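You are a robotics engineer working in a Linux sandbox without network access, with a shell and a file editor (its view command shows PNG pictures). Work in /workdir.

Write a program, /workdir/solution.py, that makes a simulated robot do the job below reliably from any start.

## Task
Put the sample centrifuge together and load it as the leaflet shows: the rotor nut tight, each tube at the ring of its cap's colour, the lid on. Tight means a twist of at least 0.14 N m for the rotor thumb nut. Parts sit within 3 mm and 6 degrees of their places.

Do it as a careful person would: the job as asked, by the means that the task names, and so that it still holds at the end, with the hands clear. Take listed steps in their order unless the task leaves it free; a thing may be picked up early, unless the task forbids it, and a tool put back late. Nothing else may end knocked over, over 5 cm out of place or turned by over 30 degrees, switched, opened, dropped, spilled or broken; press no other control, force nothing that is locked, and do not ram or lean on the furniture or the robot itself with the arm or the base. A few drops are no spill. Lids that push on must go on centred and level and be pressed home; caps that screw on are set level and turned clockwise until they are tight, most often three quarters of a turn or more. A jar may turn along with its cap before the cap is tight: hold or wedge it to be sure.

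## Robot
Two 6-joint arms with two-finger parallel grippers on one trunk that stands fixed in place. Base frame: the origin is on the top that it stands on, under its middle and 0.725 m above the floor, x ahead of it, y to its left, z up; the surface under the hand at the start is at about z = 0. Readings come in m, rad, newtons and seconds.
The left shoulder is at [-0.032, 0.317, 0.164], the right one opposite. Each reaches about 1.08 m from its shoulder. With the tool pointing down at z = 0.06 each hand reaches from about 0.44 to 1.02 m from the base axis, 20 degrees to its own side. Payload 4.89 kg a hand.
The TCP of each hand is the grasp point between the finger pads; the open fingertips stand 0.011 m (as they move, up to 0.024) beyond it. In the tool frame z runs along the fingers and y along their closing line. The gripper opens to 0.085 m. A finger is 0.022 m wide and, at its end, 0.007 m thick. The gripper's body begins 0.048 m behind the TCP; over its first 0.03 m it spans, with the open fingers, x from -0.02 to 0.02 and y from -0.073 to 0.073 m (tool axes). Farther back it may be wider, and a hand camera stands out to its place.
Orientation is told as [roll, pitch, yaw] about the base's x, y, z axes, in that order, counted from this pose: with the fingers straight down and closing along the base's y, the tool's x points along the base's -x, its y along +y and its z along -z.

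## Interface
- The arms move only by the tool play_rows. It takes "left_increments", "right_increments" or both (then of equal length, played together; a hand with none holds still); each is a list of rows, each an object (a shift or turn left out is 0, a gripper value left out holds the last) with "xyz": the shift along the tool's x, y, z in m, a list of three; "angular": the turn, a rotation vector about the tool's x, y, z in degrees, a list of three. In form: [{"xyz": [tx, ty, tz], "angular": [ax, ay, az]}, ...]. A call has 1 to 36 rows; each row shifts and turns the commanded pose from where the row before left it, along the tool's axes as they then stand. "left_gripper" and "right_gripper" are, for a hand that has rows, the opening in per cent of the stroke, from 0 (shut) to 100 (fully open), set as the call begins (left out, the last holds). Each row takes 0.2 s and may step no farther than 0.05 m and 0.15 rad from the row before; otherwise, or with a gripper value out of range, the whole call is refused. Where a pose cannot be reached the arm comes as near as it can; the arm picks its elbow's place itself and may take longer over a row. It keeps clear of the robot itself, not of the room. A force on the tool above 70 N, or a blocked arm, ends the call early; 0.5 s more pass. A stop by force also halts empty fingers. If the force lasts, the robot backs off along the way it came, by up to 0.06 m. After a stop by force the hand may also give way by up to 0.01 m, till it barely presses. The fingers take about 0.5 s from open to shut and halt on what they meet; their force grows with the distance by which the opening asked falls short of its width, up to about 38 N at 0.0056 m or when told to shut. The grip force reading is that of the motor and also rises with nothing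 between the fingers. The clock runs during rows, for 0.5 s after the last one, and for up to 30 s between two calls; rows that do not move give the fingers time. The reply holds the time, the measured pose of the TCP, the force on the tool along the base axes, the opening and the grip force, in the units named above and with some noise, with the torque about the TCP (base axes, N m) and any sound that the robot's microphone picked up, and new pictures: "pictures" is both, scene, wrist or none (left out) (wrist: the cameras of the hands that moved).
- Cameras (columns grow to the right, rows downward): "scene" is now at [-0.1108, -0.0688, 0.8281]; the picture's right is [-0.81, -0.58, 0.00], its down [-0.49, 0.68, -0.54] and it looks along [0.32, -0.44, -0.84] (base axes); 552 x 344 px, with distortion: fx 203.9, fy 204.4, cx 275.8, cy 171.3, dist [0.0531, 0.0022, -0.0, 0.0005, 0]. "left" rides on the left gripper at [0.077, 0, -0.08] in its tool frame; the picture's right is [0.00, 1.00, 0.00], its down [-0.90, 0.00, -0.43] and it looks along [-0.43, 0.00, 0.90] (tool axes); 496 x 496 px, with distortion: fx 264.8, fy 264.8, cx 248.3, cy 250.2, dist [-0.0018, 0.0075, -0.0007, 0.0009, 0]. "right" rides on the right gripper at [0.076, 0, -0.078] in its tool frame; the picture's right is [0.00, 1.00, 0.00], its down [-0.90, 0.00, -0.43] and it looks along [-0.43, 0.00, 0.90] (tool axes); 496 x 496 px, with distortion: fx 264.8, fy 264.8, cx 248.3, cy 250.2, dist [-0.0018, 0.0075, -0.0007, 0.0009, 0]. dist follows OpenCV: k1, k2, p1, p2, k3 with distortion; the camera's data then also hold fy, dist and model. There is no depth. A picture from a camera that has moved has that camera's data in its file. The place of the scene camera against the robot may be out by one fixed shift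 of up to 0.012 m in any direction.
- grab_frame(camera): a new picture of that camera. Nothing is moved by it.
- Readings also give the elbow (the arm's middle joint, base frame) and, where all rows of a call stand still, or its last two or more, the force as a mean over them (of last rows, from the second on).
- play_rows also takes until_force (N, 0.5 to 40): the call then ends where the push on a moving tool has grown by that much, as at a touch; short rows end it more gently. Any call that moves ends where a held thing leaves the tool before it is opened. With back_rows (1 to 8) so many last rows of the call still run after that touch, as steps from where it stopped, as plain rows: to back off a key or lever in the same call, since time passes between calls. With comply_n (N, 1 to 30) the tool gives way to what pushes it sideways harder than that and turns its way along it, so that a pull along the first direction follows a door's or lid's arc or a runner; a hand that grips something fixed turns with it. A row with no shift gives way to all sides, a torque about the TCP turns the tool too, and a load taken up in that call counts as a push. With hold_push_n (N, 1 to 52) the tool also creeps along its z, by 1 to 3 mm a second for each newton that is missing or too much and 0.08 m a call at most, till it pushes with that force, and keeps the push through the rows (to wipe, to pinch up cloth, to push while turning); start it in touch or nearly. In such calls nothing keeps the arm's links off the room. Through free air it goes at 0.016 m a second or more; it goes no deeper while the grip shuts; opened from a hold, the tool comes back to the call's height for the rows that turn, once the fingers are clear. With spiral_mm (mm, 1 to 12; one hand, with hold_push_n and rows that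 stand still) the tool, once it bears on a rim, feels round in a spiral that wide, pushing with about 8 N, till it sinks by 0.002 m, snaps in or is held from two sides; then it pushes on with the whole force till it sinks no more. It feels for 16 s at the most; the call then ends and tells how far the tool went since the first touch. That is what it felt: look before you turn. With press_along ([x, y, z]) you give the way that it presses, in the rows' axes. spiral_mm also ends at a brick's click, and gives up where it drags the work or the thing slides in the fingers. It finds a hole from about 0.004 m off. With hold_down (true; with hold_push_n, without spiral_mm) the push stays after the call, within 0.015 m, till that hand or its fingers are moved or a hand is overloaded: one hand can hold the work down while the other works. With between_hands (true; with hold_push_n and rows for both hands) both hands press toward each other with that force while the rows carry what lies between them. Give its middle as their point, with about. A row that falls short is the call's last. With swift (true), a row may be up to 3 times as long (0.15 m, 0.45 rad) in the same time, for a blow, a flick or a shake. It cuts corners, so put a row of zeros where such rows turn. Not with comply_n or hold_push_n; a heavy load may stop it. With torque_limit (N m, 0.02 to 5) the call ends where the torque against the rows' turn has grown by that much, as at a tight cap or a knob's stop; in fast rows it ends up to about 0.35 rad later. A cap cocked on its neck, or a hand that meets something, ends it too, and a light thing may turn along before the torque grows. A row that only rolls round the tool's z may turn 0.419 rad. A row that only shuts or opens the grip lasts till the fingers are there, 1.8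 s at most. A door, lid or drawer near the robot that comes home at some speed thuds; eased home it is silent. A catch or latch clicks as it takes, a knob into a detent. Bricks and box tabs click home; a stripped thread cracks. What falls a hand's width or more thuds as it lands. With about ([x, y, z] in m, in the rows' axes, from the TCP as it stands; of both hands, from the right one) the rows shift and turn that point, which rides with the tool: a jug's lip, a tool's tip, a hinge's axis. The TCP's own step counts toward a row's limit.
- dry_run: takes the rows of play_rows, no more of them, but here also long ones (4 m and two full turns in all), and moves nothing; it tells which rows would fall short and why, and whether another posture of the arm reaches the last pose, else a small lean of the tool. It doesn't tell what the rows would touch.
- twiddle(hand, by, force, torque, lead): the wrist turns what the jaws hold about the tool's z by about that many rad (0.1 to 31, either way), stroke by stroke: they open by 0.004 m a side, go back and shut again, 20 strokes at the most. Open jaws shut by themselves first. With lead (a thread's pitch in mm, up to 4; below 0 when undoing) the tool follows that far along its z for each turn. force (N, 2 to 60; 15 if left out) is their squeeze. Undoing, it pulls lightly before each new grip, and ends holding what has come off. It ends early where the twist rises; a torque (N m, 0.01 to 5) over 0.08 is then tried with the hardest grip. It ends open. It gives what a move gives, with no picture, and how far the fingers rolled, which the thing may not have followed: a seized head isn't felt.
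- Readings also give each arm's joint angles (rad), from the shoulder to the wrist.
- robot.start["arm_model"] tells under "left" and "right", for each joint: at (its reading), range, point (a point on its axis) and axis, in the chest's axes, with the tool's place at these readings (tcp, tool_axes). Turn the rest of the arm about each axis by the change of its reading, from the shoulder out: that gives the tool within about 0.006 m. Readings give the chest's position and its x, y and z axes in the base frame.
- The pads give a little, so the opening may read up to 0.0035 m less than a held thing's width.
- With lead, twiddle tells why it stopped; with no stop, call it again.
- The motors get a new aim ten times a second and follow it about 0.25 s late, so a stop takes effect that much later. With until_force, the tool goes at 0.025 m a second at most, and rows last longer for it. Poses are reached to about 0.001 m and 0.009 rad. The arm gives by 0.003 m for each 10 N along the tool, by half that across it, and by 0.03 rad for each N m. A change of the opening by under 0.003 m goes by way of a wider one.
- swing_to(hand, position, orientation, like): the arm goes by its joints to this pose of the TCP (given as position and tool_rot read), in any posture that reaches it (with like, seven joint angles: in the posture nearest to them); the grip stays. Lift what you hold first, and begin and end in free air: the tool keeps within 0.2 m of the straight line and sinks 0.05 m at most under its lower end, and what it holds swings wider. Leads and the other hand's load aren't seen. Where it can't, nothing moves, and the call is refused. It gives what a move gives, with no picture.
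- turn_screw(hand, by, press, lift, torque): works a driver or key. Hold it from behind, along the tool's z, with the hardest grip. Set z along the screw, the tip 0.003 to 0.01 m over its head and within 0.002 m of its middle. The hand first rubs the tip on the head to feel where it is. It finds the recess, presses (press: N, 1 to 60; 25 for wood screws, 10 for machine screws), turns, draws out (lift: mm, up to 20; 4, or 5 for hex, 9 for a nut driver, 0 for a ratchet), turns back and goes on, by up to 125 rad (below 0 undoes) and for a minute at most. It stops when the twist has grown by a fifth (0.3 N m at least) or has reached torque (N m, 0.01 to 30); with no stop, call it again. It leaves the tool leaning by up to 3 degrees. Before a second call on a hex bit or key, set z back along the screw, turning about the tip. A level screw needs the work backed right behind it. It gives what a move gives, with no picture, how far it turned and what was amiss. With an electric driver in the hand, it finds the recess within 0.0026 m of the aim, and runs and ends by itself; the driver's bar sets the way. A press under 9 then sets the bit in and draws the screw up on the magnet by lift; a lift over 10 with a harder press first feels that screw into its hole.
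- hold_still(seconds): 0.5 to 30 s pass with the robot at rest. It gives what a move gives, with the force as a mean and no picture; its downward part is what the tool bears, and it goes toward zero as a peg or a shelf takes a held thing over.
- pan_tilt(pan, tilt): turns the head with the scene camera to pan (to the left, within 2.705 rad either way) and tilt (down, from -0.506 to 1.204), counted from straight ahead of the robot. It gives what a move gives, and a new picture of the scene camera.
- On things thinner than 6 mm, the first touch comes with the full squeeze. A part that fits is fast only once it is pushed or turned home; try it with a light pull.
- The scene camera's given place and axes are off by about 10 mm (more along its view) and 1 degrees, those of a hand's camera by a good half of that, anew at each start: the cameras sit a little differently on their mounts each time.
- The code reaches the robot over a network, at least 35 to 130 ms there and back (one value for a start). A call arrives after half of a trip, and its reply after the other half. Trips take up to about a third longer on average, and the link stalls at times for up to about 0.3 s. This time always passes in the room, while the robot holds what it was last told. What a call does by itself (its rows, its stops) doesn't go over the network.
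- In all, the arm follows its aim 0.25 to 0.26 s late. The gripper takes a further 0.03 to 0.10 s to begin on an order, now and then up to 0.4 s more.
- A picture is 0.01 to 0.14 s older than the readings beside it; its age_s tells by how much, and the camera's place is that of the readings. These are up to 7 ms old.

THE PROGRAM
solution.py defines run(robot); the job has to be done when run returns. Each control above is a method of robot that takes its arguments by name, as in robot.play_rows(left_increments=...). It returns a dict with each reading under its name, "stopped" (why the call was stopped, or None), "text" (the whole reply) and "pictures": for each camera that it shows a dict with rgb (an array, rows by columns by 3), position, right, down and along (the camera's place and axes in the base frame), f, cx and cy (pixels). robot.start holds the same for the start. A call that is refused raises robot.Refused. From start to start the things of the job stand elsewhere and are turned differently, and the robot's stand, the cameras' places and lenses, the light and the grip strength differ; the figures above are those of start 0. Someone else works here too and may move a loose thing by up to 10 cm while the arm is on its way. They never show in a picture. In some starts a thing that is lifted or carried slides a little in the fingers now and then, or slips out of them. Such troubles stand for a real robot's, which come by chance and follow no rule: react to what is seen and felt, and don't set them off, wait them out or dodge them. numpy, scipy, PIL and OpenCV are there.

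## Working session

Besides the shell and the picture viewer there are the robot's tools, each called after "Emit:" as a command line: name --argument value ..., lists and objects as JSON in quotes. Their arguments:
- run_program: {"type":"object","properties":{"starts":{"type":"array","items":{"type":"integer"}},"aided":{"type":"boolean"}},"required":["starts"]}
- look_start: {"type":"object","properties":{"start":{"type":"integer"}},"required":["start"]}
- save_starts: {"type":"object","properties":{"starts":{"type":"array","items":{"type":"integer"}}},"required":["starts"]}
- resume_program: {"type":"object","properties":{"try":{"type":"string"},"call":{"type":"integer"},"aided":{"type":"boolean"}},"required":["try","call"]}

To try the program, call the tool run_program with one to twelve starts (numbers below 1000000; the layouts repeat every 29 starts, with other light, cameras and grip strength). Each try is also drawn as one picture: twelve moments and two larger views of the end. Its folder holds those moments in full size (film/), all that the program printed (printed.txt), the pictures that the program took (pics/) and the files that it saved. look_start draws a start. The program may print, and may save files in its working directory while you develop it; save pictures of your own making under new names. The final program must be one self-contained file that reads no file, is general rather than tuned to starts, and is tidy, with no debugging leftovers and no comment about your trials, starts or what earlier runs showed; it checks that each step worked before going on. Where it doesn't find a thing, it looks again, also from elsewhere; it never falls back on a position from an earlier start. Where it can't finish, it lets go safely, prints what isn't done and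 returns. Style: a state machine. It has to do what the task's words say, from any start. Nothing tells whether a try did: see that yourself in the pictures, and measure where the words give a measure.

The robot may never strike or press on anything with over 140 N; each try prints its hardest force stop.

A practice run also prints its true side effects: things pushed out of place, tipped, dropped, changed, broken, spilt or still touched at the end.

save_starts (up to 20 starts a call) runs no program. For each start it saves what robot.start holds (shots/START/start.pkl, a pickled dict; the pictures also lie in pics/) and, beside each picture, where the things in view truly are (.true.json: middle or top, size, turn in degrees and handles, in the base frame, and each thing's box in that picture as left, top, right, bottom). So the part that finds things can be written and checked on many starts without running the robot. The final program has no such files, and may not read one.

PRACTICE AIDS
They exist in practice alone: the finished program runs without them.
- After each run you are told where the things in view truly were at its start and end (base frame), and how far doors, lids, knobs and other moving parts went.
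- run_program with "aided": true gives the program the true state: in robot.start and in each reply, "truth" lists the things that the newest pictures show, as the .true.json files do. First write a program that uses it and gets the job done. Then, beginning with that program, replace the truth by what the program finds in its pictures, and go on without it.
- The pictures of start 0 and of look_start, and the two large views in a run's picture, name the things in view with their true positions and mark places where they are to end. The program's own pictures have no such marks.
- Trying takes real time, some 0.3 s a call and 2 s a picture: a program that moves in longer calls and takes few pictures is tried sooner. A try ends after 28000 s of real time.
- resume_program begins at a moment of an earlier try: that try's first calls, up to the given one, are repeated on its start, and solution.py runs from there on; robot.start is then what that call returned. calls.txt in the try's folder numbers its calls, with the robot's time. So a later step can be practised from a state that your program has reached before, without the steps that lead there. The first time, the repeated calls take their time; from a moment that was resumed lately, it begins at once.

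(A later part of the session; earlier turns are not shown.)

```bash
cd /workdir; ls; ls src dev runs; cat mk.sh; cat src/a_head.py src/b_arm.py
```

```text
dev
m.png
m2.png
mk.sh
montage.py
pics
runs
shots
solution.py
src
start0
dev:
det.pkl
e1.py
fit0.py
h.py
lib.py
load.py
m1.py
m2.py
m3.py
m4.py
m5.py
m6.py
m7.py
m8.py
m_left2.npy
m_right2.npy
mounts.pkl
mounts2.pkl
p1.py
t1.py
t10.py
t11.py
t2.py
t3.py
t4.py
t5.py
t6.py
t7.py
t8.py
t9.py
truth.py
view.py

runs:
002_start1
004_start2
005_start2
006_start2
007_start2
008_start0
008_start17
009_start1
009_start11
009_start13
009_start19
009_start20
009_start21
009_start22
009_start23
009_start3
009_start4
009_start5
009_start9
010_start1
011_start1
012_start23
012_start4
012_start9
013_start2
014_start2
015_start2
016_start2
017_start2
018_start2

src:
a_head.py
b_arm.py
c_view.py
ca_parts.py
cb_fit.py
cc_find.py
d_room.py
f_scout.py
#!/bin/bash
cd /workdir; cat $(LC_ALL=C ls src/*.py) "$@" > solution.py
"""Assemble and load the sample centrifuge with two arms.

The leaflet's order is rotor, clamp washer, thumb nut, six buckets, six tubes, lid.
A state machine (class Job) takes each part through find, grip, carry, fit and check.
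All places come from the hand cameras, whose mounts are calibrated on the rotor first.
Lengths are in metres, angles in radians.
"""
import itertools
import math
from dataclasses import dataclass, field
from enum import Enum, auto
from typing import NamedTuple

import cv2
import numpy as np
from scipy.ndimage import map_coordinates, maximum_filter
from scipy.optimize import least_squares
from scipy.spatial.transform import Rotation

HANDS = ("left", "right")
UP = np.array([0.0, 0.0, 1.0])


# ---------------------------------------------------------------- poses and arms

STROKE = 0.085
TIP = 0.0235                                    # fingertips beyond the TCP, when half shut or less
LENS = np.array([0.077, 0.0, -0.08])            # hand camera in the tool frame


class Pose(NamedTuple):
    """A tool pose with a level closing line; a positive pitch brings the camera on top."""
    p: np.ndarray
    yaw: float = 0.0
    pitch: float = 0.0

    @property
    def axes(self):
        cy, sy = math.cos(self.yaw), math.sin(self.yaw)
        cp, sp = math.cos(self.pitch), math.sin(self.pitch)
        return np.array([[-cy * cp, -sy, -cy * sp], [-sy * cp, cy, -sy * sp], [sp, 0.0, -cp]])

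    def shifted(self, by):
        return self._replace(p=self.p + by)

    def at_height(self, z):
        return self._replace(p=point(self.p, z))


def point(xy, z):
    return np.array([xy[0], xy[1], z], float)


def heading(angle):
    return np.array([math.cos(angle), math.sin(angle), 0.0])


def bearing(vector):
    return math.atan2(vector[1], vector[0])


def wrap(angle, period=2 * math.pi):
    return (angle + period / 2) % period - period / 2


def apart(a, b):
    """Level distance between two points."""
    return math.hypot(a[0] - b[0], a[1] - b[1])


def ramp(value, low, high):
    """0 at low and 1 at high, with a straight line between."""
    return float(np.clip((value - low) / (high - low), 0, 1))


def chain(start, end, radius, count):
    """Balls (x, y, z, radius) strung along a line."""
    balls = np.empty((count, 4))
    balls[:, :3] = start + np.linspace(0, 1, count)[:, None] * np.subtract(end, start)
    balls[:, 3] = radius
    return balls


def ball_gap(a, b):
    """The smallest gap between two sets of balls."""
    distance = np.linalg.norm(a[:, None, :3] - b[None, :, :3], axis=2)
    return float((distance - a[:, None, 3] - b[None, :, 3]).min())


def hidden(eye, points, balls):
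    """Which points lie behind one of the balls, as seen from the eye."""
    rays = points - eye
    length = np.linalg.norm(rays, axis=1, keepdims=True)
    centres = balls[:, :3] - eye
    ahead = (rays / length) @ centres.T
    along = np.clip(ahead, 0, length)
    return ((centres ** 2).sum(1) - 2 * along * ahead + along ** 2 < balls[:, 3] ** 2).any(axis=1)


def placed(balls, pose):
    """Balls given in the tool frame, in the base frame."""
    return np.column_stack([balls[:, :3] @ pose.axes.T + pose.p, balls[:, 3]])


class Body(NamedTuple):
    """An arm in one pose, as balls."""
    shoulder: np.ndarray
    links: np.ndarray
    hand: np.ndarray
    fingers: np.ndarray
    roll: float
    aside: np.ndarray           # the way that the shoulder housing points

    @property
    def balls(self):
        return np.vstack(self[:4])


class Arm:
    """Inverse kinematics of one arm in its elbow-up posture. The two arms mirror each other."""
    SHOULDER_Z, UPPER, FORE, OFFSET, WRIST, TOOL = 0.164, 0.425, 0.392, 0.134, 0.1, 0.242
    HAND = np.array([[0, 0, -0.115, 0.042], [0, 0, -0.155, 0.042], [0, 0, -0.2, 0.042],
                     [0.082, 0, -0.097, 0.027], [0.055, 0, -0.12, 0.018], [-0.04, 0, -0.095, 0.021],
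                     [0, 0, -0.07, 0.024], [0, 0.04, -0.068, 0.023], [0, -0.04, -0.068, 0.023]])

    def __init__(self, name, model):
        self.side = 1.0 if name == "right" else -1.0
        self.foot = point(model["point"][0], 0.0)
        self.column = chain(self.foot + 0.03 * UP, self.foot + 0.183 * UP, 0.062, 4)

    def azimuth(self, pose):
        """Bearing and distance of the wrist from the arm's own axis."""
        wrist = pose.p - self.TOOL * pose.axes[:, 2] - self.foot
        return bearing(wrist), math.hypot(wrist[0], wrist[1])

    def body(self, pose, opening=STROKE):
        """The arm's balls in this pose, or None if the joints do not allow it."""
        axes = pose.axes
        along = axes[:, 2]
        wrist = pose.p - self.TOOL * along
        direction, radius = self.azimuth(pose)
        if radius < self.OFFSET + 0.015:
            return None
        ahead = heading(direction - self.side * math.asin(self.OFFSET / radius))
        aside = self.side * np.array([-ahead[1], ahead[0], 0.0])
        pitching = math.hypot(along @ ahead, along[2])
        if pitching < 0.35 or along[2] > 0.05:
            return None
        stub = (-along[2] * ahead + (along @ ahead) * UP) / pitching
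        hub = self.foot + self.SHOULDER_Z * UP
        knuckle = wrist - self.WRIST * stub
        out, up = (knuckle - hub) @ ahead, knuckle[2] - self.SHOULDER_Z
        span = math.hypot(out, up)
        if not 0.159 < span < 0.795:
            return None
        fold = math.acos((self.UPPER ** 2 + span ** 2 - self.FORE ** 2) / (2 * self.UPPER * span))
        lean = math.atan2(out, up) - fold
        roll = math.atan2(stub @ axes[:, 1], -stub @ axes[:, 0])
        if lean < -1.55 or abs(roll) > 2.9:
            return None
        elbow = hub + self.UPPER * (math.sin(lean) * ahead + math.cos(lean) * UP)
        shoulder = np.vstack([chain(hub + 0.04 * aside, hub + 0.158 * aside, 0.061, 4),
                              chain(hub + 0.138 * aside, elbow + 0.138 * aside, 0.052, 10)])
        links = np.vstack([chain(elbow + 0.027 * aside, elbow + 0.147 * aside, 0.058, 4),
                           chain(elbow + 0.007 * aside, knuckle - 0.127 * aside, 0.041, 10),
                           chain(knuckle - 0.147 * aside, knuckle, 0.042, 4),
                           chain(knuckle, wrist + 0.01 * stub, 0.043, 3),
                           chain(wrist, wrist - 0.025 * along, 0.043, 2)])
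        half = opening / 2
        finger = np.array([[0, half + 0.003, TIP - 0.008, 0.01], [0, half + 0.005, 0, 0.012],
                           [0, half + 0.01, -0.02, 0.015], [0, half + 0.013, -0.042, 0.02]])
        fingers = np.vstack([finger, finger * [1, -1, 1, 1]])
        return Body(shoulder, links, placed(self.HAND, pose), placed(fingers, pose), roll, aside)

    def self_gap(self, body, load):
        """Gap between the wrist, hand or load and this arm's own column and upper arm."""
        outer = np.vstack([body.links[-5:], body.hand, body.fingers, load])
        return ball_gap(outer, np.vstack([self.column, body.shoulder]))

    def sweep(self, start, end):
        """Poses from start to end that swing round the arm's axis instead of cutting across it."""
        ends = []
        for pose in (start, end):
            direction, radius = self.azimuth(pose)
            direction = wrap(direction)
            plane = direction - self.side * math.asin(min(1.0, self.OFFSET / radius))
            yaw = plane + wrap(pose.yaw - plane)
            ends.append(np.array([direction, radius, pose.p[2], yaw, pose.pitch]))
        change = np.abs(ends[1] - ends[0])
        length = math.hypot(change[0] * max(ends[0][1], ends[1][1]), *change[1:3])
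        count = math.ceil(max((length + self.TOOL * (change[4] + change[3] * abs(end.pitch))) / 0.04,
                              math.hypot(*change[3:]) / 0.13, 1))
        poses = []
        for direction, radius, z, yaw, pitch in np.linspace(*ends, count + 1)[1:]:
            tool = self.TOOL * Pose(UP, yaw, pitch).axes[:, 2]
            poses.append(Pose(point(self.foot + radius * heading(direction) + tool, z), yaw, pitch))
        return poses
```

```bash
cd /workdir; cat src/c_view.py src/ca_parts.py
```

```text
# ---------------------------------------------------------------- pictures

class View:
    """A picture and its camera. mount is the camera's shift and turn from its given place."""

    def __init__(self, picture, mount=None, tool=None, opening=STROKE, hand=None, screens=np.empty((0, 4))):
        self.picture, self.tool, self.opening, self.hand, self.screens = picture, tool, opening, hand, screens
        u, _, vt = np.linalg.svd(np.column_stack([picture[k] for k in ("right", "down", "along")]))
        self.given = u @ vt
        self.rgb = self.balanced(np.asarray(picture["rgb"], np.float32))
        self.tones = cv2.GaussianBlur(np.sqrt(self.rgb + 0.05), (0, 0), 0.7)
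        self.remount(np.zeros(6) if mount is None else mount)

    @staticmethod
    def balanced(rgb):
        """The picture without its colour cast, the plain grey of the bench being about 1."""
        pixels = rgb[::4, ::4].reshape(-1, 3)
        high, low = pixels.max(1), pixels.min(1)
        grey = pixels[(high > 50) & (high < 250) & (low > 0.68 * high)]
        if len(grey) < 100:
            return rgb / 128
        level = grey.mean(1, keepdims=True)
        return (rgb / (np.median(grey / level, axis=0) * np.median(level))).astype(np.float32)

    def camera(self, mount):
        return (self.picture["position"] + self.given @ mount[:3],
                self.given @ Rotation.from_rotvec(mount[3:]).as_matrix())

    def remount(self, mount):
        self.mount = mount
        self.eye, self.axes = self.camera(mount)
        self.open_to_view = self.without_gripper()

    def without_gripper(self):
        """Mask of the pixels that the hand's own fingers leave free."""
        mask = np.ones(self.rgb.shape[:2], np.uint8)
        mask[:4] = 0
        if self.tool is not None:
            origin, axes = self.tool
            half = self.opening / 2
            tip = TIP - 0.0125 * max(0.0, (self.opening - 0.03) / 0.055) ** 2
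            pad = [(0.0115, half - 0.0005, tip + 0.001), (0.0115, half + 0.009, tip + 0.001),
                   (0.0115, half - 0.0005, tip - 0.04), (0.014, half + 0.024, tip - 0.04)]
            knuckle = [(0.02, half - 0.002, tip - 0.042), (0.02, half + 0.028, tip - 0.042),
                       (0.02, 0.0, -0.06), (0.02, 0.08, -0.06)]
            palm = [(0.02, 0.0, -0.046), (0.02, 0.03, -0.046), (0.03, 0.0, -0.09), (0.03, 0.05, -0.09)]
            for part, side in itertools.product((pad, knuckle, palm), (1, -1)):
                corners = np.vstack([np.multiply(part, (x, side, 1)) for x in (1, -1)])
                pixels = self.project(corners @ axes.T + origin).astype(np.int32)
                cv2.fillConvexPoly(mask, cv2.convexHull(pixels), 0)
        return cv2.erode(mask, np.ones((5, 5), np.uint8), borderValue=0)

    def project(self, points, camera=None):
        """Pixels (column, row) of points of the base frame."""
        eye, axes = camera or (self.eye, self.axes)
        local = (points - eye) @ axes
        depth = np.maximum(local[..., 2], 0.2 * np.hypot(local[..., 0], local[..., 1]) + 1e-6)
        x, y = local[..., 0] / depth, local[..., 1] / depth
        picture = self.picture
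        k1, k2, p1, p2, k3 = picture.get("dist", np.zeros(5))
        r2 = np.minimum(x * x + y * y, 4.0)
        gain = 1 + r2 * (k1 + r2 * (k2 + r2 * k3))
        column = picture["f"] * (x * gain + 2 * p1 * x * y + p2 * (r2 + 2 * x * x))
        row = picture.get("fy", picture["f"]) * (y * gain + p1 * (r2 + 2 * y * y) + 2 * p2 * x * y)
        return np.stack([column + picture["cx"], row + picture["cy"]], axis=-1)

    def ground(self, pixel, z):
        """The point at height z that a pixel shows, neglecting the slight distortion."""
        picture = self.picture
        ray = self.axes @ [(pixel[0] - picture["cx"]) / picture["f"],
                           (pixel[1] - picture["cy"]) / picture["f"], 1.0]
        return self.eye + ray * (z - self.eye[2]) / min(ray[2], -1e-3)

    def free(self, pixels):
        """Whether these pixels lie in the picture and clear of the fingers."""
        rows, columns = self.open_to_view.shape
        column = np.clip(np.rint(pixels[..., 0]), 0, columns - 1).astype(int)
        row = np.clip(np.rint(pixels[..., 1]), 0, rows - 1).astype(int)
        return self.open_to_view[row, column] > 0

    def shows(self, points):
        """Whether all of these points are in view, with no part of the robot before them."""
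        return self.free(self.project(points)).all() and not hidden(self.eye, points, self.screens).any()

    def roughness(self, points):
        """The strength of the picture's edges at these points."""
        pixels = self.project(points).astype(np.float32).reshape(1, -1, 2)
        left, right, above, below = (cv2.remap(self.tones, pixels + np.float32(step), None, cv2.INTER_LINEAR)[0]
                                     for step in ((-1.5, 0), (1.5, 0), (0, -1.5), (0, 1.5)))
        return np.sqrt(((right - left) ** 2 + (below - above) ** 2).sum(1))

    def colours(self, points):
        """Colours at a two-dimensional array of points, and whether each is in view."""
        pixels = self.project(points).astype(np.float32)
        return cv2.remap(self.rgb, pixels[..., 0], pixels[..., 1], cv2.INTER_LINEAR), self.free(pixels)


def grid(xs, ys, z):
    x, y = np.meshgrid(xs, ys, indexing="ij")
    return np.stack([x, y, np.full_like(x, z)], axis=-1)


def side_wall(views):
    """y of the wall at the bench's right end: where long runs of the wall's blue begin."""
    ys = np.arange(-0.3, -1.5, -0.004)
    points = grid(np.arange(-0.04, 0.58, 0.008), ys, 0.0)
    starts = []
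    for view in views:
        rgb, seen = view.colours(points)
        blue = seen & (rgb[..., 0] < 0.4 * rgb[..., 2]) & (rgb[..., 2] > 0.12)
        long_run = np.lib.stride_tricks.sliding_window_view(blue, 14, axis=1).all(axis=2)
        found = ys[long_run.argmax(axis=1)[long_run.any(axis=1)]]
        if len(found) >= 8:
            starts.append(np.sort(found)[-6])
    return max(starts, default=None)



# ---------------------------------------------------------------- the parts

TOP, NEAR, FAR = 0, 1, -1       # a circle shows all round, or only on its side toward or away from the camera
RING_PITCH = 0.0475             # distance of the rotor's rings from its axis
RING_ANGLES = np.radians([90, 270, 30, 210, 150, 330])      # from the slot, in opposite pairs
COLOURS = ("red", "yellow", "blue")
ROTOR_TOP = 0.111               # z of the rings, once the rotor is on
NUT_TIGHT = 0.138               # z of the nut's underside, once it is screwed down
BENCH = (-0.07, 0.64)           # the range of x in which parts can lie
HUES = {"red": (0.0, 0.25), "yellow": (0.85, 0.3), "green": (2.3, 0.35), "blue": (3.9, 0.3)}


@dataclass(frozen=True, eq=False)
class Kind:
    """A sort of part. Heights count from its underside."""
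    name: str
    count: int
    radius: float
    height: float
    marks: tuple                # circles to find it by: radius, height, weight
    circles: tuple              # edges to measure it by: radius, height, side
    width: float = 0.0          # between the fingers
    hold: float = 0.0           # height of the middle of the grip
    bite: float = 0.0           # how far the fingertips reach past that
    floor: float = -1.0         # height of what the fingertips must stay above
    stands: float = 0.0         # z of the underside at the start
    enters: float = 0.0         # z of the underside where it first meets its seat
    sits: float = 0.0           # z of the underside when it is home


BASE = Kind("base", 1, 0.089, 0.103,
            marks=((0.0787, 0.1024, 0.35), (0.0838, 0.1024, 0.35), (0.0199, 0.049, 0.3)),
            circles=((0.0787, 0.1024, TOP), (0.0838, 0.1024, TOP), (0.0199, 0.049, TOP)))
ROTOR = Kind("rotor", 1, 0.067, 0.026,
             marks=((0.0666, 0.005, 1.0),),
             circles=((0.0666, 0.007, FAR), (0.0666, 0.0, NEAR)),
             width=0.034, hold=0.018, bite=0.0085, floor=0.008, enters=0.154, sits=0.103)
WASHER = Kind("washer", 1, 0.016, 0.009,
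              marks=((0.0158, 0.009, 0.55), (0.0044, 0.009, 0.45)),
              circles=((0.0158, 0.009, TOP), (0.0044, 0.009, TOP), (0.0158, 0.0, NEAR)),
              width=0.0315, hold=0.005, bite=0.004, floor=0.0, enters=0.154, sits=0.129)
NUT = Kind("nut", 1, 0.016, 0.016,
           marks=((0.0158, 0.016, 0.55), (0.0044, 0.016, 0.45)),
           circles=((0.0158, 0.016, TOP), (0.0044, 0.016, TOP), (0.0158, 0.0, NEAR)),
           width=0.032, hold=0.009, bite=0.007, floor=0.0, enters=0.154, sits=0.146)
BUCKET = Kind("bucket", 6, 0.0142, 0.063,
              marks=((0.0142, 0.063, 0.5), (0.0095, 0.063, 0.5)),
              circles=((0.0142, 0.063, TOP), (0.0097, 0.063, TOP), (0.0105, 0.001, NEAR)),
              width=0.028, hold=0.058, bite=0.009, enters=0.111, sits=0.0575)
TUBE = Kind("tube", 6, 0.01, 0.1,
            marks=((0.01, 0.1, 1.0),),
            circles=((0.01, 0.1, TOP), (0.01, 0.084, NEAR)),
            width=0.0204, hold=0.092, bite=0.012, stands=0.006, enters=0.1205, sits=0.062)
LID = Kind("lid", 1, 0.089, 0.1,
           marks=((0.0865, 0.004, 0.4), (0.0875, 0.073, 0.25), (0.0134, 0.1, 0.35)),
           circles=((0.0885, 0.0, NEAR), (0.0885, 0.007, NEAR), (0.0845, 0.0, FAR), (0.0845, 0.007, FAR),
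                    (0.0134, 0.1, FAR)),
           width=0.028, hold=0.088, bite=0.011, floor=0.074, enters=0.103, sits=0.095)
KINDS = (BASE, ROTOR, WASHER, NUT, BUCKET, TUBE, LID)


class Place(NamedTuple):
    """Where a part is: the middle of its underside, and its axes as columns."""
    origin: np.ndarray
    axes: np.ndarray

    @classmethod
    def upright(cls, xy, z, yaw=0.0):
        return cls(point(xy, z), Rotation.from_rotvec(yaw * UP).as_matrix())

    @property
    def yaw(self):
        return bearing(self.axes[:, 0])

    def at(self, local):
        """Points of the part in the frame that the place is given in."""
        return np.asarray(local) @ self.axes.T + self.origin

    def within(self, frame):
        return Place((self.origin - frame.origin) @ frame.axes, frame.axes.T @ self.axes)

    def carried_by(self, frame):
        return Place(frame.at(self.origin), frame.axes @ self.axes)

    def changed(self, change, pivot=0.0):
        """Shifted along its own axes, and turned about them at the height of the pivot."""
        axes = self.axes @ Rotation.from_rotvec(change[3:]).as_matrix()
        return Place(self.at(change[:3] + pivot * UP) - pivot * axes[:, 2], axes)


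def ring_middles():
    return np.array([point(RING_PITCH * heading(angle), 0.0078) for angle in RING_ANGLES])


def circle(radius, z, count=24):
    angles = (np.arange(count) + 0.5) * 2 * math.pi / count
    return np.column_stack([radius * np.cos(angles), radius * np.sin(angles), np.full(count, z)])


def outline(kind, eye):
    """Points and tangents of a part's edges, as they show to an eye given in the part's frame."""
    points, tangents = [], []
    for radius, z, side in kind.circles:
        outward = circle(1.0, 0.0, 60 if radius > 0.05 else 28 if radius > 0.006 else 12)
        rim = radius * outward + z * UP
        facing = ((eye - rim) * outward).sum(1) / np.linalg.norm(eye - rim, axis=1)
        shown = {TOP: facing < 2, NEAR: facing > 0.1, FAR: facing < 0.0}[side]
        points.append(rim[shown])
        tangents.append(np.cross(UP, outward[shown]))
    if kind is ROTOR:
        points += [middle + circle(0.0181, 0.0) for middle in ring_middles()]
        tangents += [np.cross(UP, circle(1.0, 0.0))] * len(RING_ANGLES)
    if kind is BASE:
        for quarter, (tang, length) in enumerate([(0.0086, 0.003), (0.0055, 0.0062)] * 2):
            out, along = heading(quarter * math.pi / 2), heading((quarter + 1) * math.pi / 2)
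            points += [tang * out + step * along + 0.127 * UP for step in np.linspace(-length, length, 8)]
            points += [0.095 * out + side * step * along + 0.047 * UP
                       for step in np.linspace(0.068, 0.086, 5) for side in (1, -1)]
            tangents += [along] * 18
    return np.vstack(points), np.vstack(tangents)


def balls_of(kind, place):
    """Balls that hold a part."""
    size = min(kind.radius + 0.002, 0.022)
    rim = circle(max(kind.radius - size, 0.0), 0.0, 12 if kind.radius > size else 1)
    end = min(size, kind.height / 2) if kind.radius > size else 0.4 * min(size, kind.height)
    levels = np.linspace(end, kind.height - end, math.ceil(kind.height / (1.5 * size)))
    middles = place.at(np.vstack([rim + level * UP for level in levels]))
    return np.column_stack([middles, np.full(len(middles), size)])
```

```bash
cd /workdir; cat src/cb_fit.py src/cc_find.py
```

```text
# ---------------------------------------------------------------- measuring by edges

class Fit(NamedTuple):
    place: Place
    mount: np.ndarray
    match: float        # share of the outline in view that lies on edges of the pictures
    shown: float        # share of the outline that is in view


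def nearest_edges(view, camera, points, tangents, reach):
    """For points of an outline: the edge pixel across each, the normal there, and two masks."""
    pixels = view.project(points, camera)
    along = view.project(points + 1e-4 * tangents, camera) - pixels
    normals = along[:, ::-1] * (-1, 1) / (np.linalg.norm(along, axis=1, keepdims=True) + 1e-9)
    steps = np.arange(-reach - 1.5, reach + 1.6, 0.25)
    across = (pixels[:, None] + steps[:, None] * normals[:, None]).astype(np.float32)
    colours = cv2.remap(view.tones, across[..., 0], across[..., 1], cv2.INTER_LINEAR)
    slopes, steps = np.linalg.norm(colours[:, 8:] - colours[:, :-8], axis=2), steps[4:-4]
    before, here, after = slopes[:, :-4], slopes[:, 2:-2], slopes[:, 4:]
    crests = np.where((here >= before) & (here >= after), here * (1 - 0.6 * (steps[2:-2] / reach) ** 2), 0)
    best = (np.arange(len(points)), crests.argmax(axis=1))
    bend = np.minimum(before[best] - 2 * here[best] + after[best], -1e-9)
    offsets = steps[2:-2][best[1]] + np.clip(0.25 * (before[best] - after[best]) / bend, -0.25, 0.25)
    shown = view.free(pixels)
    return pixels + offsets[:, None] * normals, normals, shown, shown & (crests[best] > 0.03)


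def fit(views, kind, place, slack, mount_slack=None, reaches=(4, 2.5, 1.5)):
    """Fit a part's outline to pictures.

    slack tells how far the place may be off, in shifts along and turns about the part's axes.
    With mount_slack, the mount of the camera that took all the pictures is fitted too.
    """
    slack = np.concatenate([slack, np.zeros(6) if mount_slack is None else mount_slack])
    free = np.flatnonzero(slack)

    def model(values):
        change = np.zeros(12)
        change[free] = values * slack[free]
        return place.changed(change[:6], kind.hold), [view.mount + change[6:] for view in views]

    def misses(values, matches):
        guess, mounts = model(values)
        return np.concatenate([((view.project(guess.at(points), view.camera(mount)) - pixels) * normals).sum(1)
                               for view, mount, (points, pixels, normals) in zip(views, mounts, matches)])

    values = np.zeros(len(free))
    for reach in reaches:
        guess, mounts = model(values)
        matches, shown = [], []
        for view, mount in zip(views, mounts):
            camera = view.camera(mount)
            points, tangents = outline(kind, (camera[0] - guess.origin) @ guess.axes)
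            pixels, normals, seen, found = nearest_edges(view, camera, guess.at(points), tangents @ guess.axes.T, reach)
            matches.append((points[found], pixels[found], normals[found]))
            shown.extend(seen)
        for _ in range(4 if len(free) else 0):
            miss = misses(values, matches)
            slopes = np.column_stack([misses(values + step, matches) - miss for step in 1e-3 * np.eye(len(free))]) / 1e-3
            weights = 1 / ((reach / 4) ** 2 + miss ** 2)
            values = values - np.linalg.solve(slopes.T * weights @ slopes + np.eye(len(free)),
                                              slopes.T * weights @ miss + values)
    guess, mounts = model(values)
    on_edge = np.abs(misses(values, matches)) < 0.7
    return Fit(guess, mounts[0], on_edge.sum() / max(sum(shown), 1), float(np.mean(shown)))


# ---------------------------------------------------------------- finding the parts

@dataclass(eq=False)
class Thing:
    """A part on the bench."""
    kind: Kind
    place: Place
    score: float
    colour: str = ""

    @property
    def xy(self):
        return self.place.origin[:2]

    @property
    def sure(self):
        return self.score > (0.4 if self.kind.radius > 0.05 else 0.85)

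    def cylinders(self):
        """Upright cylinders (x, y, radius, top) that hold it."""
        kind, z = self.kind, self.place.origin[2]
        if kind is BASE:
            corners = self.place.at(circle(0.1, 0.05, 4))
            return [(*self.xy, kind.radius, kind.height), (*self.xy, 0.06, 0.163),
                    *((x, y, 0.036, top) for x, y, top in corners)]
        if kind in (ROTOR, LID):
            return [(*self.xy, kind.radius, z + kind.floor), (*self.xy, kind.width / 2, z + kind.height)]
        return [(*self.xy, kind.radius, z + kind.height)]


def chroma(rgb):
    """Hue angle and saturation."""
    red, green, blue = np.moveaxis(rgb, -1, 0)
    return np.arctan2(0.866 * (green - blue), red - (green + blue) / 2), 1 - rgb.min(-1) / (rgb.max(-1) + 0.02)


def tinted(rgb, colour, least=0.3):
    hue, saturation = chroma(rgb)
    middle, spread = HUES[colour]
    return (np.abs(wrap(hue - middle)) < spread) & (saturation > least)


def band(view, middle, inner, outer, count=24):
    """Colours on a level annulus, by radius and angle."""
    return view.colours(middle + np.linspace(inner, outer, 3)[:, None, None] * circle(1.0, 0.0, count))[0]


def edge_field(view, xs, ys, z):
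    """The doubled direction of the edges in a level plane, of length near 1 where they are clear."""
    pixels = view.project(grid(xs, ys, z)).astype(np.float32)
    tones = cv2.remap(view.tones, pixels[..., 0], pixels[..., 1], cv2.INTER_LINEAR)
    along_x, along_y = (cv2.Sobel(tones, cv2.CV_32F, *order, scale=1 / 8) for order in ((0, 1), (1, 0)))
    real, imaginary = (along_x ** 2 - along_y ** 2).sum(2), (2 * along_x * along_y).sum(2)
    weight = view.free(pixels) / (np.hypot(real, imaginary) + 0.144 * (xs[1] - xs[0]))
    return real * weight, imaginary * weight


def roundness(field, radius, spread):
    """At each cell, how well the edges follow a circle round it. Lengths are in cells."""
    reach = math.ceil(radius + 2 * spread)
    x, y = np.mgrid[-reach:reach + 1, -reach:reach + 1]
    ring = np.exp(-0.5 * ((np.hypot(x, y) - radius) / spread) ** 2)
    angle = 2 * np.arctan2(y, x)
    return sum(cv2.filter2D(part, -1, (ring * wave(angle) / ring.sum()).astype(np.float32),
                            borderType=cv2.BORDER_CONSTANT) for part, wave in zip(field, (np.cos, np.sin)))


def brightness(colours):
    return float(np.median(colours.mean(-1))) + 0.01


def rotor_pattern(view, origin):
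    """The yaw of the slot, which lies across the red rings, and how well the rings' colours fit it."""
    yaws = np.radians(np.arange(0, 180, 3))
    rims = ring_middles()[:, None] + circle(0.015, 0.0, 12)
    points = np.array([Place.upright(origin, origin[2], yaw).at(rims) for yaw in yaws])
    colours = view.colours(points.reshape(len(yaws), -1, 3))[0].reshape(len(yaws), 3, -1, 3)
    red, yellow, blue = (tinted(colours, colour).mean(2) for colour in COLOURS)
    shares = (red[:, 0] + np.maximum(yellow[:, 1] + blue[:, 2], blue[:, 1] + yellow[:, 2])) / 3
    weights = np.maximum(shares - 0.7 * shares.max(), 0)
    return float(np.angle(weights @ np.exp(2j * yaws)) / 2), float(shares.max())


def likeness(view, kind, origin):
    """How well the colours fit this kind of part, from 0 to 1, and a tube's colour."""
    top = origin + kind.height * UP
    if kind is ROTOR:
        return ramp(rotor_pattern(view, origin)[1], 0.15, 0.4), ""
    if kind is TUBE:
        cap = band(view, top, 0.001, 0.007)
        share, colour = max((tinted(cap, colour, 0.25).mean(), colour) for colour in COLOURS)
        return ramp(share, 0.5, 0.9), colour
    if kind in (WASHER, NUT):
        hole, face = band(view, top, 0.0, 0.002), band(view, top, 0.0075, 0.013)
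        level = brightness(face)
        pierced = np.linalg.norm(hole.mean((0, 1)) - face.mean((0, 1))) / level
        uneven = np.linalg.norm(face[0].mean(0) - face[-1].mean(0)) / level
        glare = 0.7 * ramp(level / brightness(band(view, top, 0.021, 0.026)), 1.1, 1.3) * (kind is WASHER)
        paint = ramp(tinted(face, "green" if kind is NUT else "yellow", 0.2).mean(), 0.5, 0.9)
        return max(paint, glare) * ramp(pierced - uneven, 0.0, 0.2), ""
    if kind is BUCKET:
        inside, rim, beside = (band(view, top, *radii) for radii in ((0.002, 0.0075), (0.011, 0.013), (0.017, 0.021)))
        painted = max(tinted(part, colour).mean() for part in (inside, rim) for colour in ("red", "yellow", "green"))
        hollow = ramp(max(brightness(rim), brightness(beside)) / brightness(inside), 0.95, 1.3)
        in_rack = ramp(brightness(beside), 1.15, 1.4) * ramp(brightness(rim) / brightness(beside), 1.1, 1.0)
        plain = ramp(painted, 0.5, 0.2) * ramp(np.median(chroma(inside)[1]), 0.45, 0.25)
        return hollow * plain * (1 - 0.5 * in_rack) * ramp(brightness(beside), 0.15, 0.4), ""
    dark, wide = band(view, top, 0.007, 0.011), band(view, origin + 0.06 * UP, 0.035, 0.055)
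    warmth = float(np.median((wide[..., 0] - wide[..., 2]) / (wide.mean(-1) + 0.01)))
    tone = ramp(warmth, -0.03, 0.03) if kind is BASE else ramp(warmth, 0.06, 0.0)
    return tone * ramp(brightness(wide) / brightness(dark), 1.1, 1.5), ""


def find(view, kind, middle=None, reach=0.42, z=None):
    """Upright parts of one kind that a picture seems to show, within reach of the middle, best first."""
    z = kind.stands if z is None else z
    middle = view.ground((248, 220), z) if middle is None else middle
    step = 0.0025 if kind.radius > 0.05 else 0.0014 if reach > 0.2 else 0.001
    span = np.arange(-reach - kind.radius - 0.004, reach + kind.radius + 0.005, step)
    xs, ys = middle[0] + span, middle[1] + span
    xs = xs[(xs > BENCH[0] - kind.radius) & (xs < BENCH[1] + kind.radius)]
    if len(xs) < 3:
        return []
    fields = {height: edge_field(view, xs, ys, z + height) for height in {mark[1] for mark in kind.marks}}
    scores = sum(share * roundness(fields[height], radius / step, 0.8) for radius, height, share in kind.marks)
    peaks = np.argwhere((scores == maximum_filter(scores, int(kind.radius / step) | 1)) & (scores > 0.22))
    things = []
    for i, j in peaks[np.argsort(-scores[tuple(peaks.T)])][:80]:
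        origin = np.array([xs[i], ys[j], z])
        if apart(origin, middle) <= reach and np.linalg.norm(origin - view.eye) < 0.62:
            like, colour = likeness(view, kind, origin)
            if like * scores[i, j] > 0.2:
                yaw = rotor_pattern(view, origin)[0] if kind is ROTOR else 0.0
                things.append(Thing(kind, Place.upright(origin, z, yaw), like * float(scores[i, j]), colour))
    return sorted(things, key=lambda thing: -thing.score)


def fuse(sightings, kind):
    """Weigh what several pictures show of one kind: each that has the place in view counts for or against."""
    seeds = sorted((thing for _, things in sightings for thing in things), key=lambda thing: -thing.score)
    near = 0.025 if kind.radius > 0.05 else 0.005
    fused = []
    for seed in seeds[:150]:
        if any(apart(seed.xy, thing.xy) < near for thing in fused):
            continue
        top, votes, spots = seed.place.at(kind.marks[0][1] * UP), [], []
        for view, things in sightings:
            alike = [thing for thing in things if apart(thing.xy, seed.xy) < near and thing.colour == seed.colour]
            trust = ramp(np.linalg.norm(top - view.eye), 0.7, 0.35)
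            if alike:
                votes.append((trust * (alike[0].score - 0.25), (top - view.eye)[:2] / (top - view.eye)[2]))
                spots.append((alike[0].place.origin, trust * alike[0].score + 1e-6))
            elif view.shows(top + circle(kind.radius, 0.0, 8)):
                votes.append((-0.3 * trust, None))
        score, slants = 0.0, []
        for vote, slant in sorted(votes, key=lambda item: -item[0]):
            repeated = slant is not None and any(np.linalg.norm(slant - other) < 0.3 for other in slants)
            score += 0.2 * vote if repeated else vote
            slants += [] if slant is None else [slant]
        origin = np.average([spot for spot, _ in spots], axis=0, weights=[weight for _, weight in spots])
        fused.append(Thing(kind, seed.place._replace(origin=origin), score, seed.colour))
    kept = []
    for thing in sorted(fused, key=lambda thing: -thing.score):
        if thing.score > 0 and all(apart(thing.xy, other.xy) > 1.8 * kind.radius for other in kept):
            kept.append(thing)
    return kept


def mount_from(views, rotor):
    """The camera's mount that makes its pictures of the rotor agree, or None if they do not."""
    seen = []
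    for view in views:
        things = [thing for lift in (-0.014, -0.005, 0.005, 0.014)
                  for thing in find(view, ROTOR, rotor.origin, 0.13, rotor.origin[2] + lift)]
        if things:
            guess = max(things, key=lambda thing: thing.score).place
            alone = fit([view], ROTOR, guess, (0.005, 0.005, 0.01, 0.02, 0.02, 0.05), reaches=(6, 4, 2.5, 1.5))
            if alone.match > 0.6:
                seen.append((view, alone.place))
    if len(seen) < 3:
        return None
    first = seen[0][1]
    start, rings = Place.upright(first.origin, rotor.origin[2], first.yaw), ring_middles()
    pixels = [view.project(place.at(rings if abs(wrap(place.yaw - first.yaw)) < 1.57 else rings * (-1, -1, 1)))
              for view, place in seen]
    mount_slack = np.array([0.006, 0.006, 0.01, 0.012, 0.012, 0.012])

    def misses(values):
        points = start.changed(np.array([*values[6:9], 0, 0, values[9]])).at(rings)
        off = [view.project(points, view.camera(values[:6])) - known for (view, _), known in zip(seen, pixels)]
        return np.concatenate([np.ravel(off) / 0.3, values[:6] / mount_slack, [values[8] / 0.001]])

    values = least_squares(misses, np.zeros(10), x_scale=0.01).x
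    trial = [View(view.picture, values[:6], view.tool, view.opening) for view, _ in seen]
    joint = fit(trial, ROTOR, start.changed(np.array([*values[6:9], 0, 0, values[9]])),
                (0.002, 0.002, 0.001, 0, 0, 0.02), mount_slack)
    return joint.mount if joint.match > 0.7 else None
```

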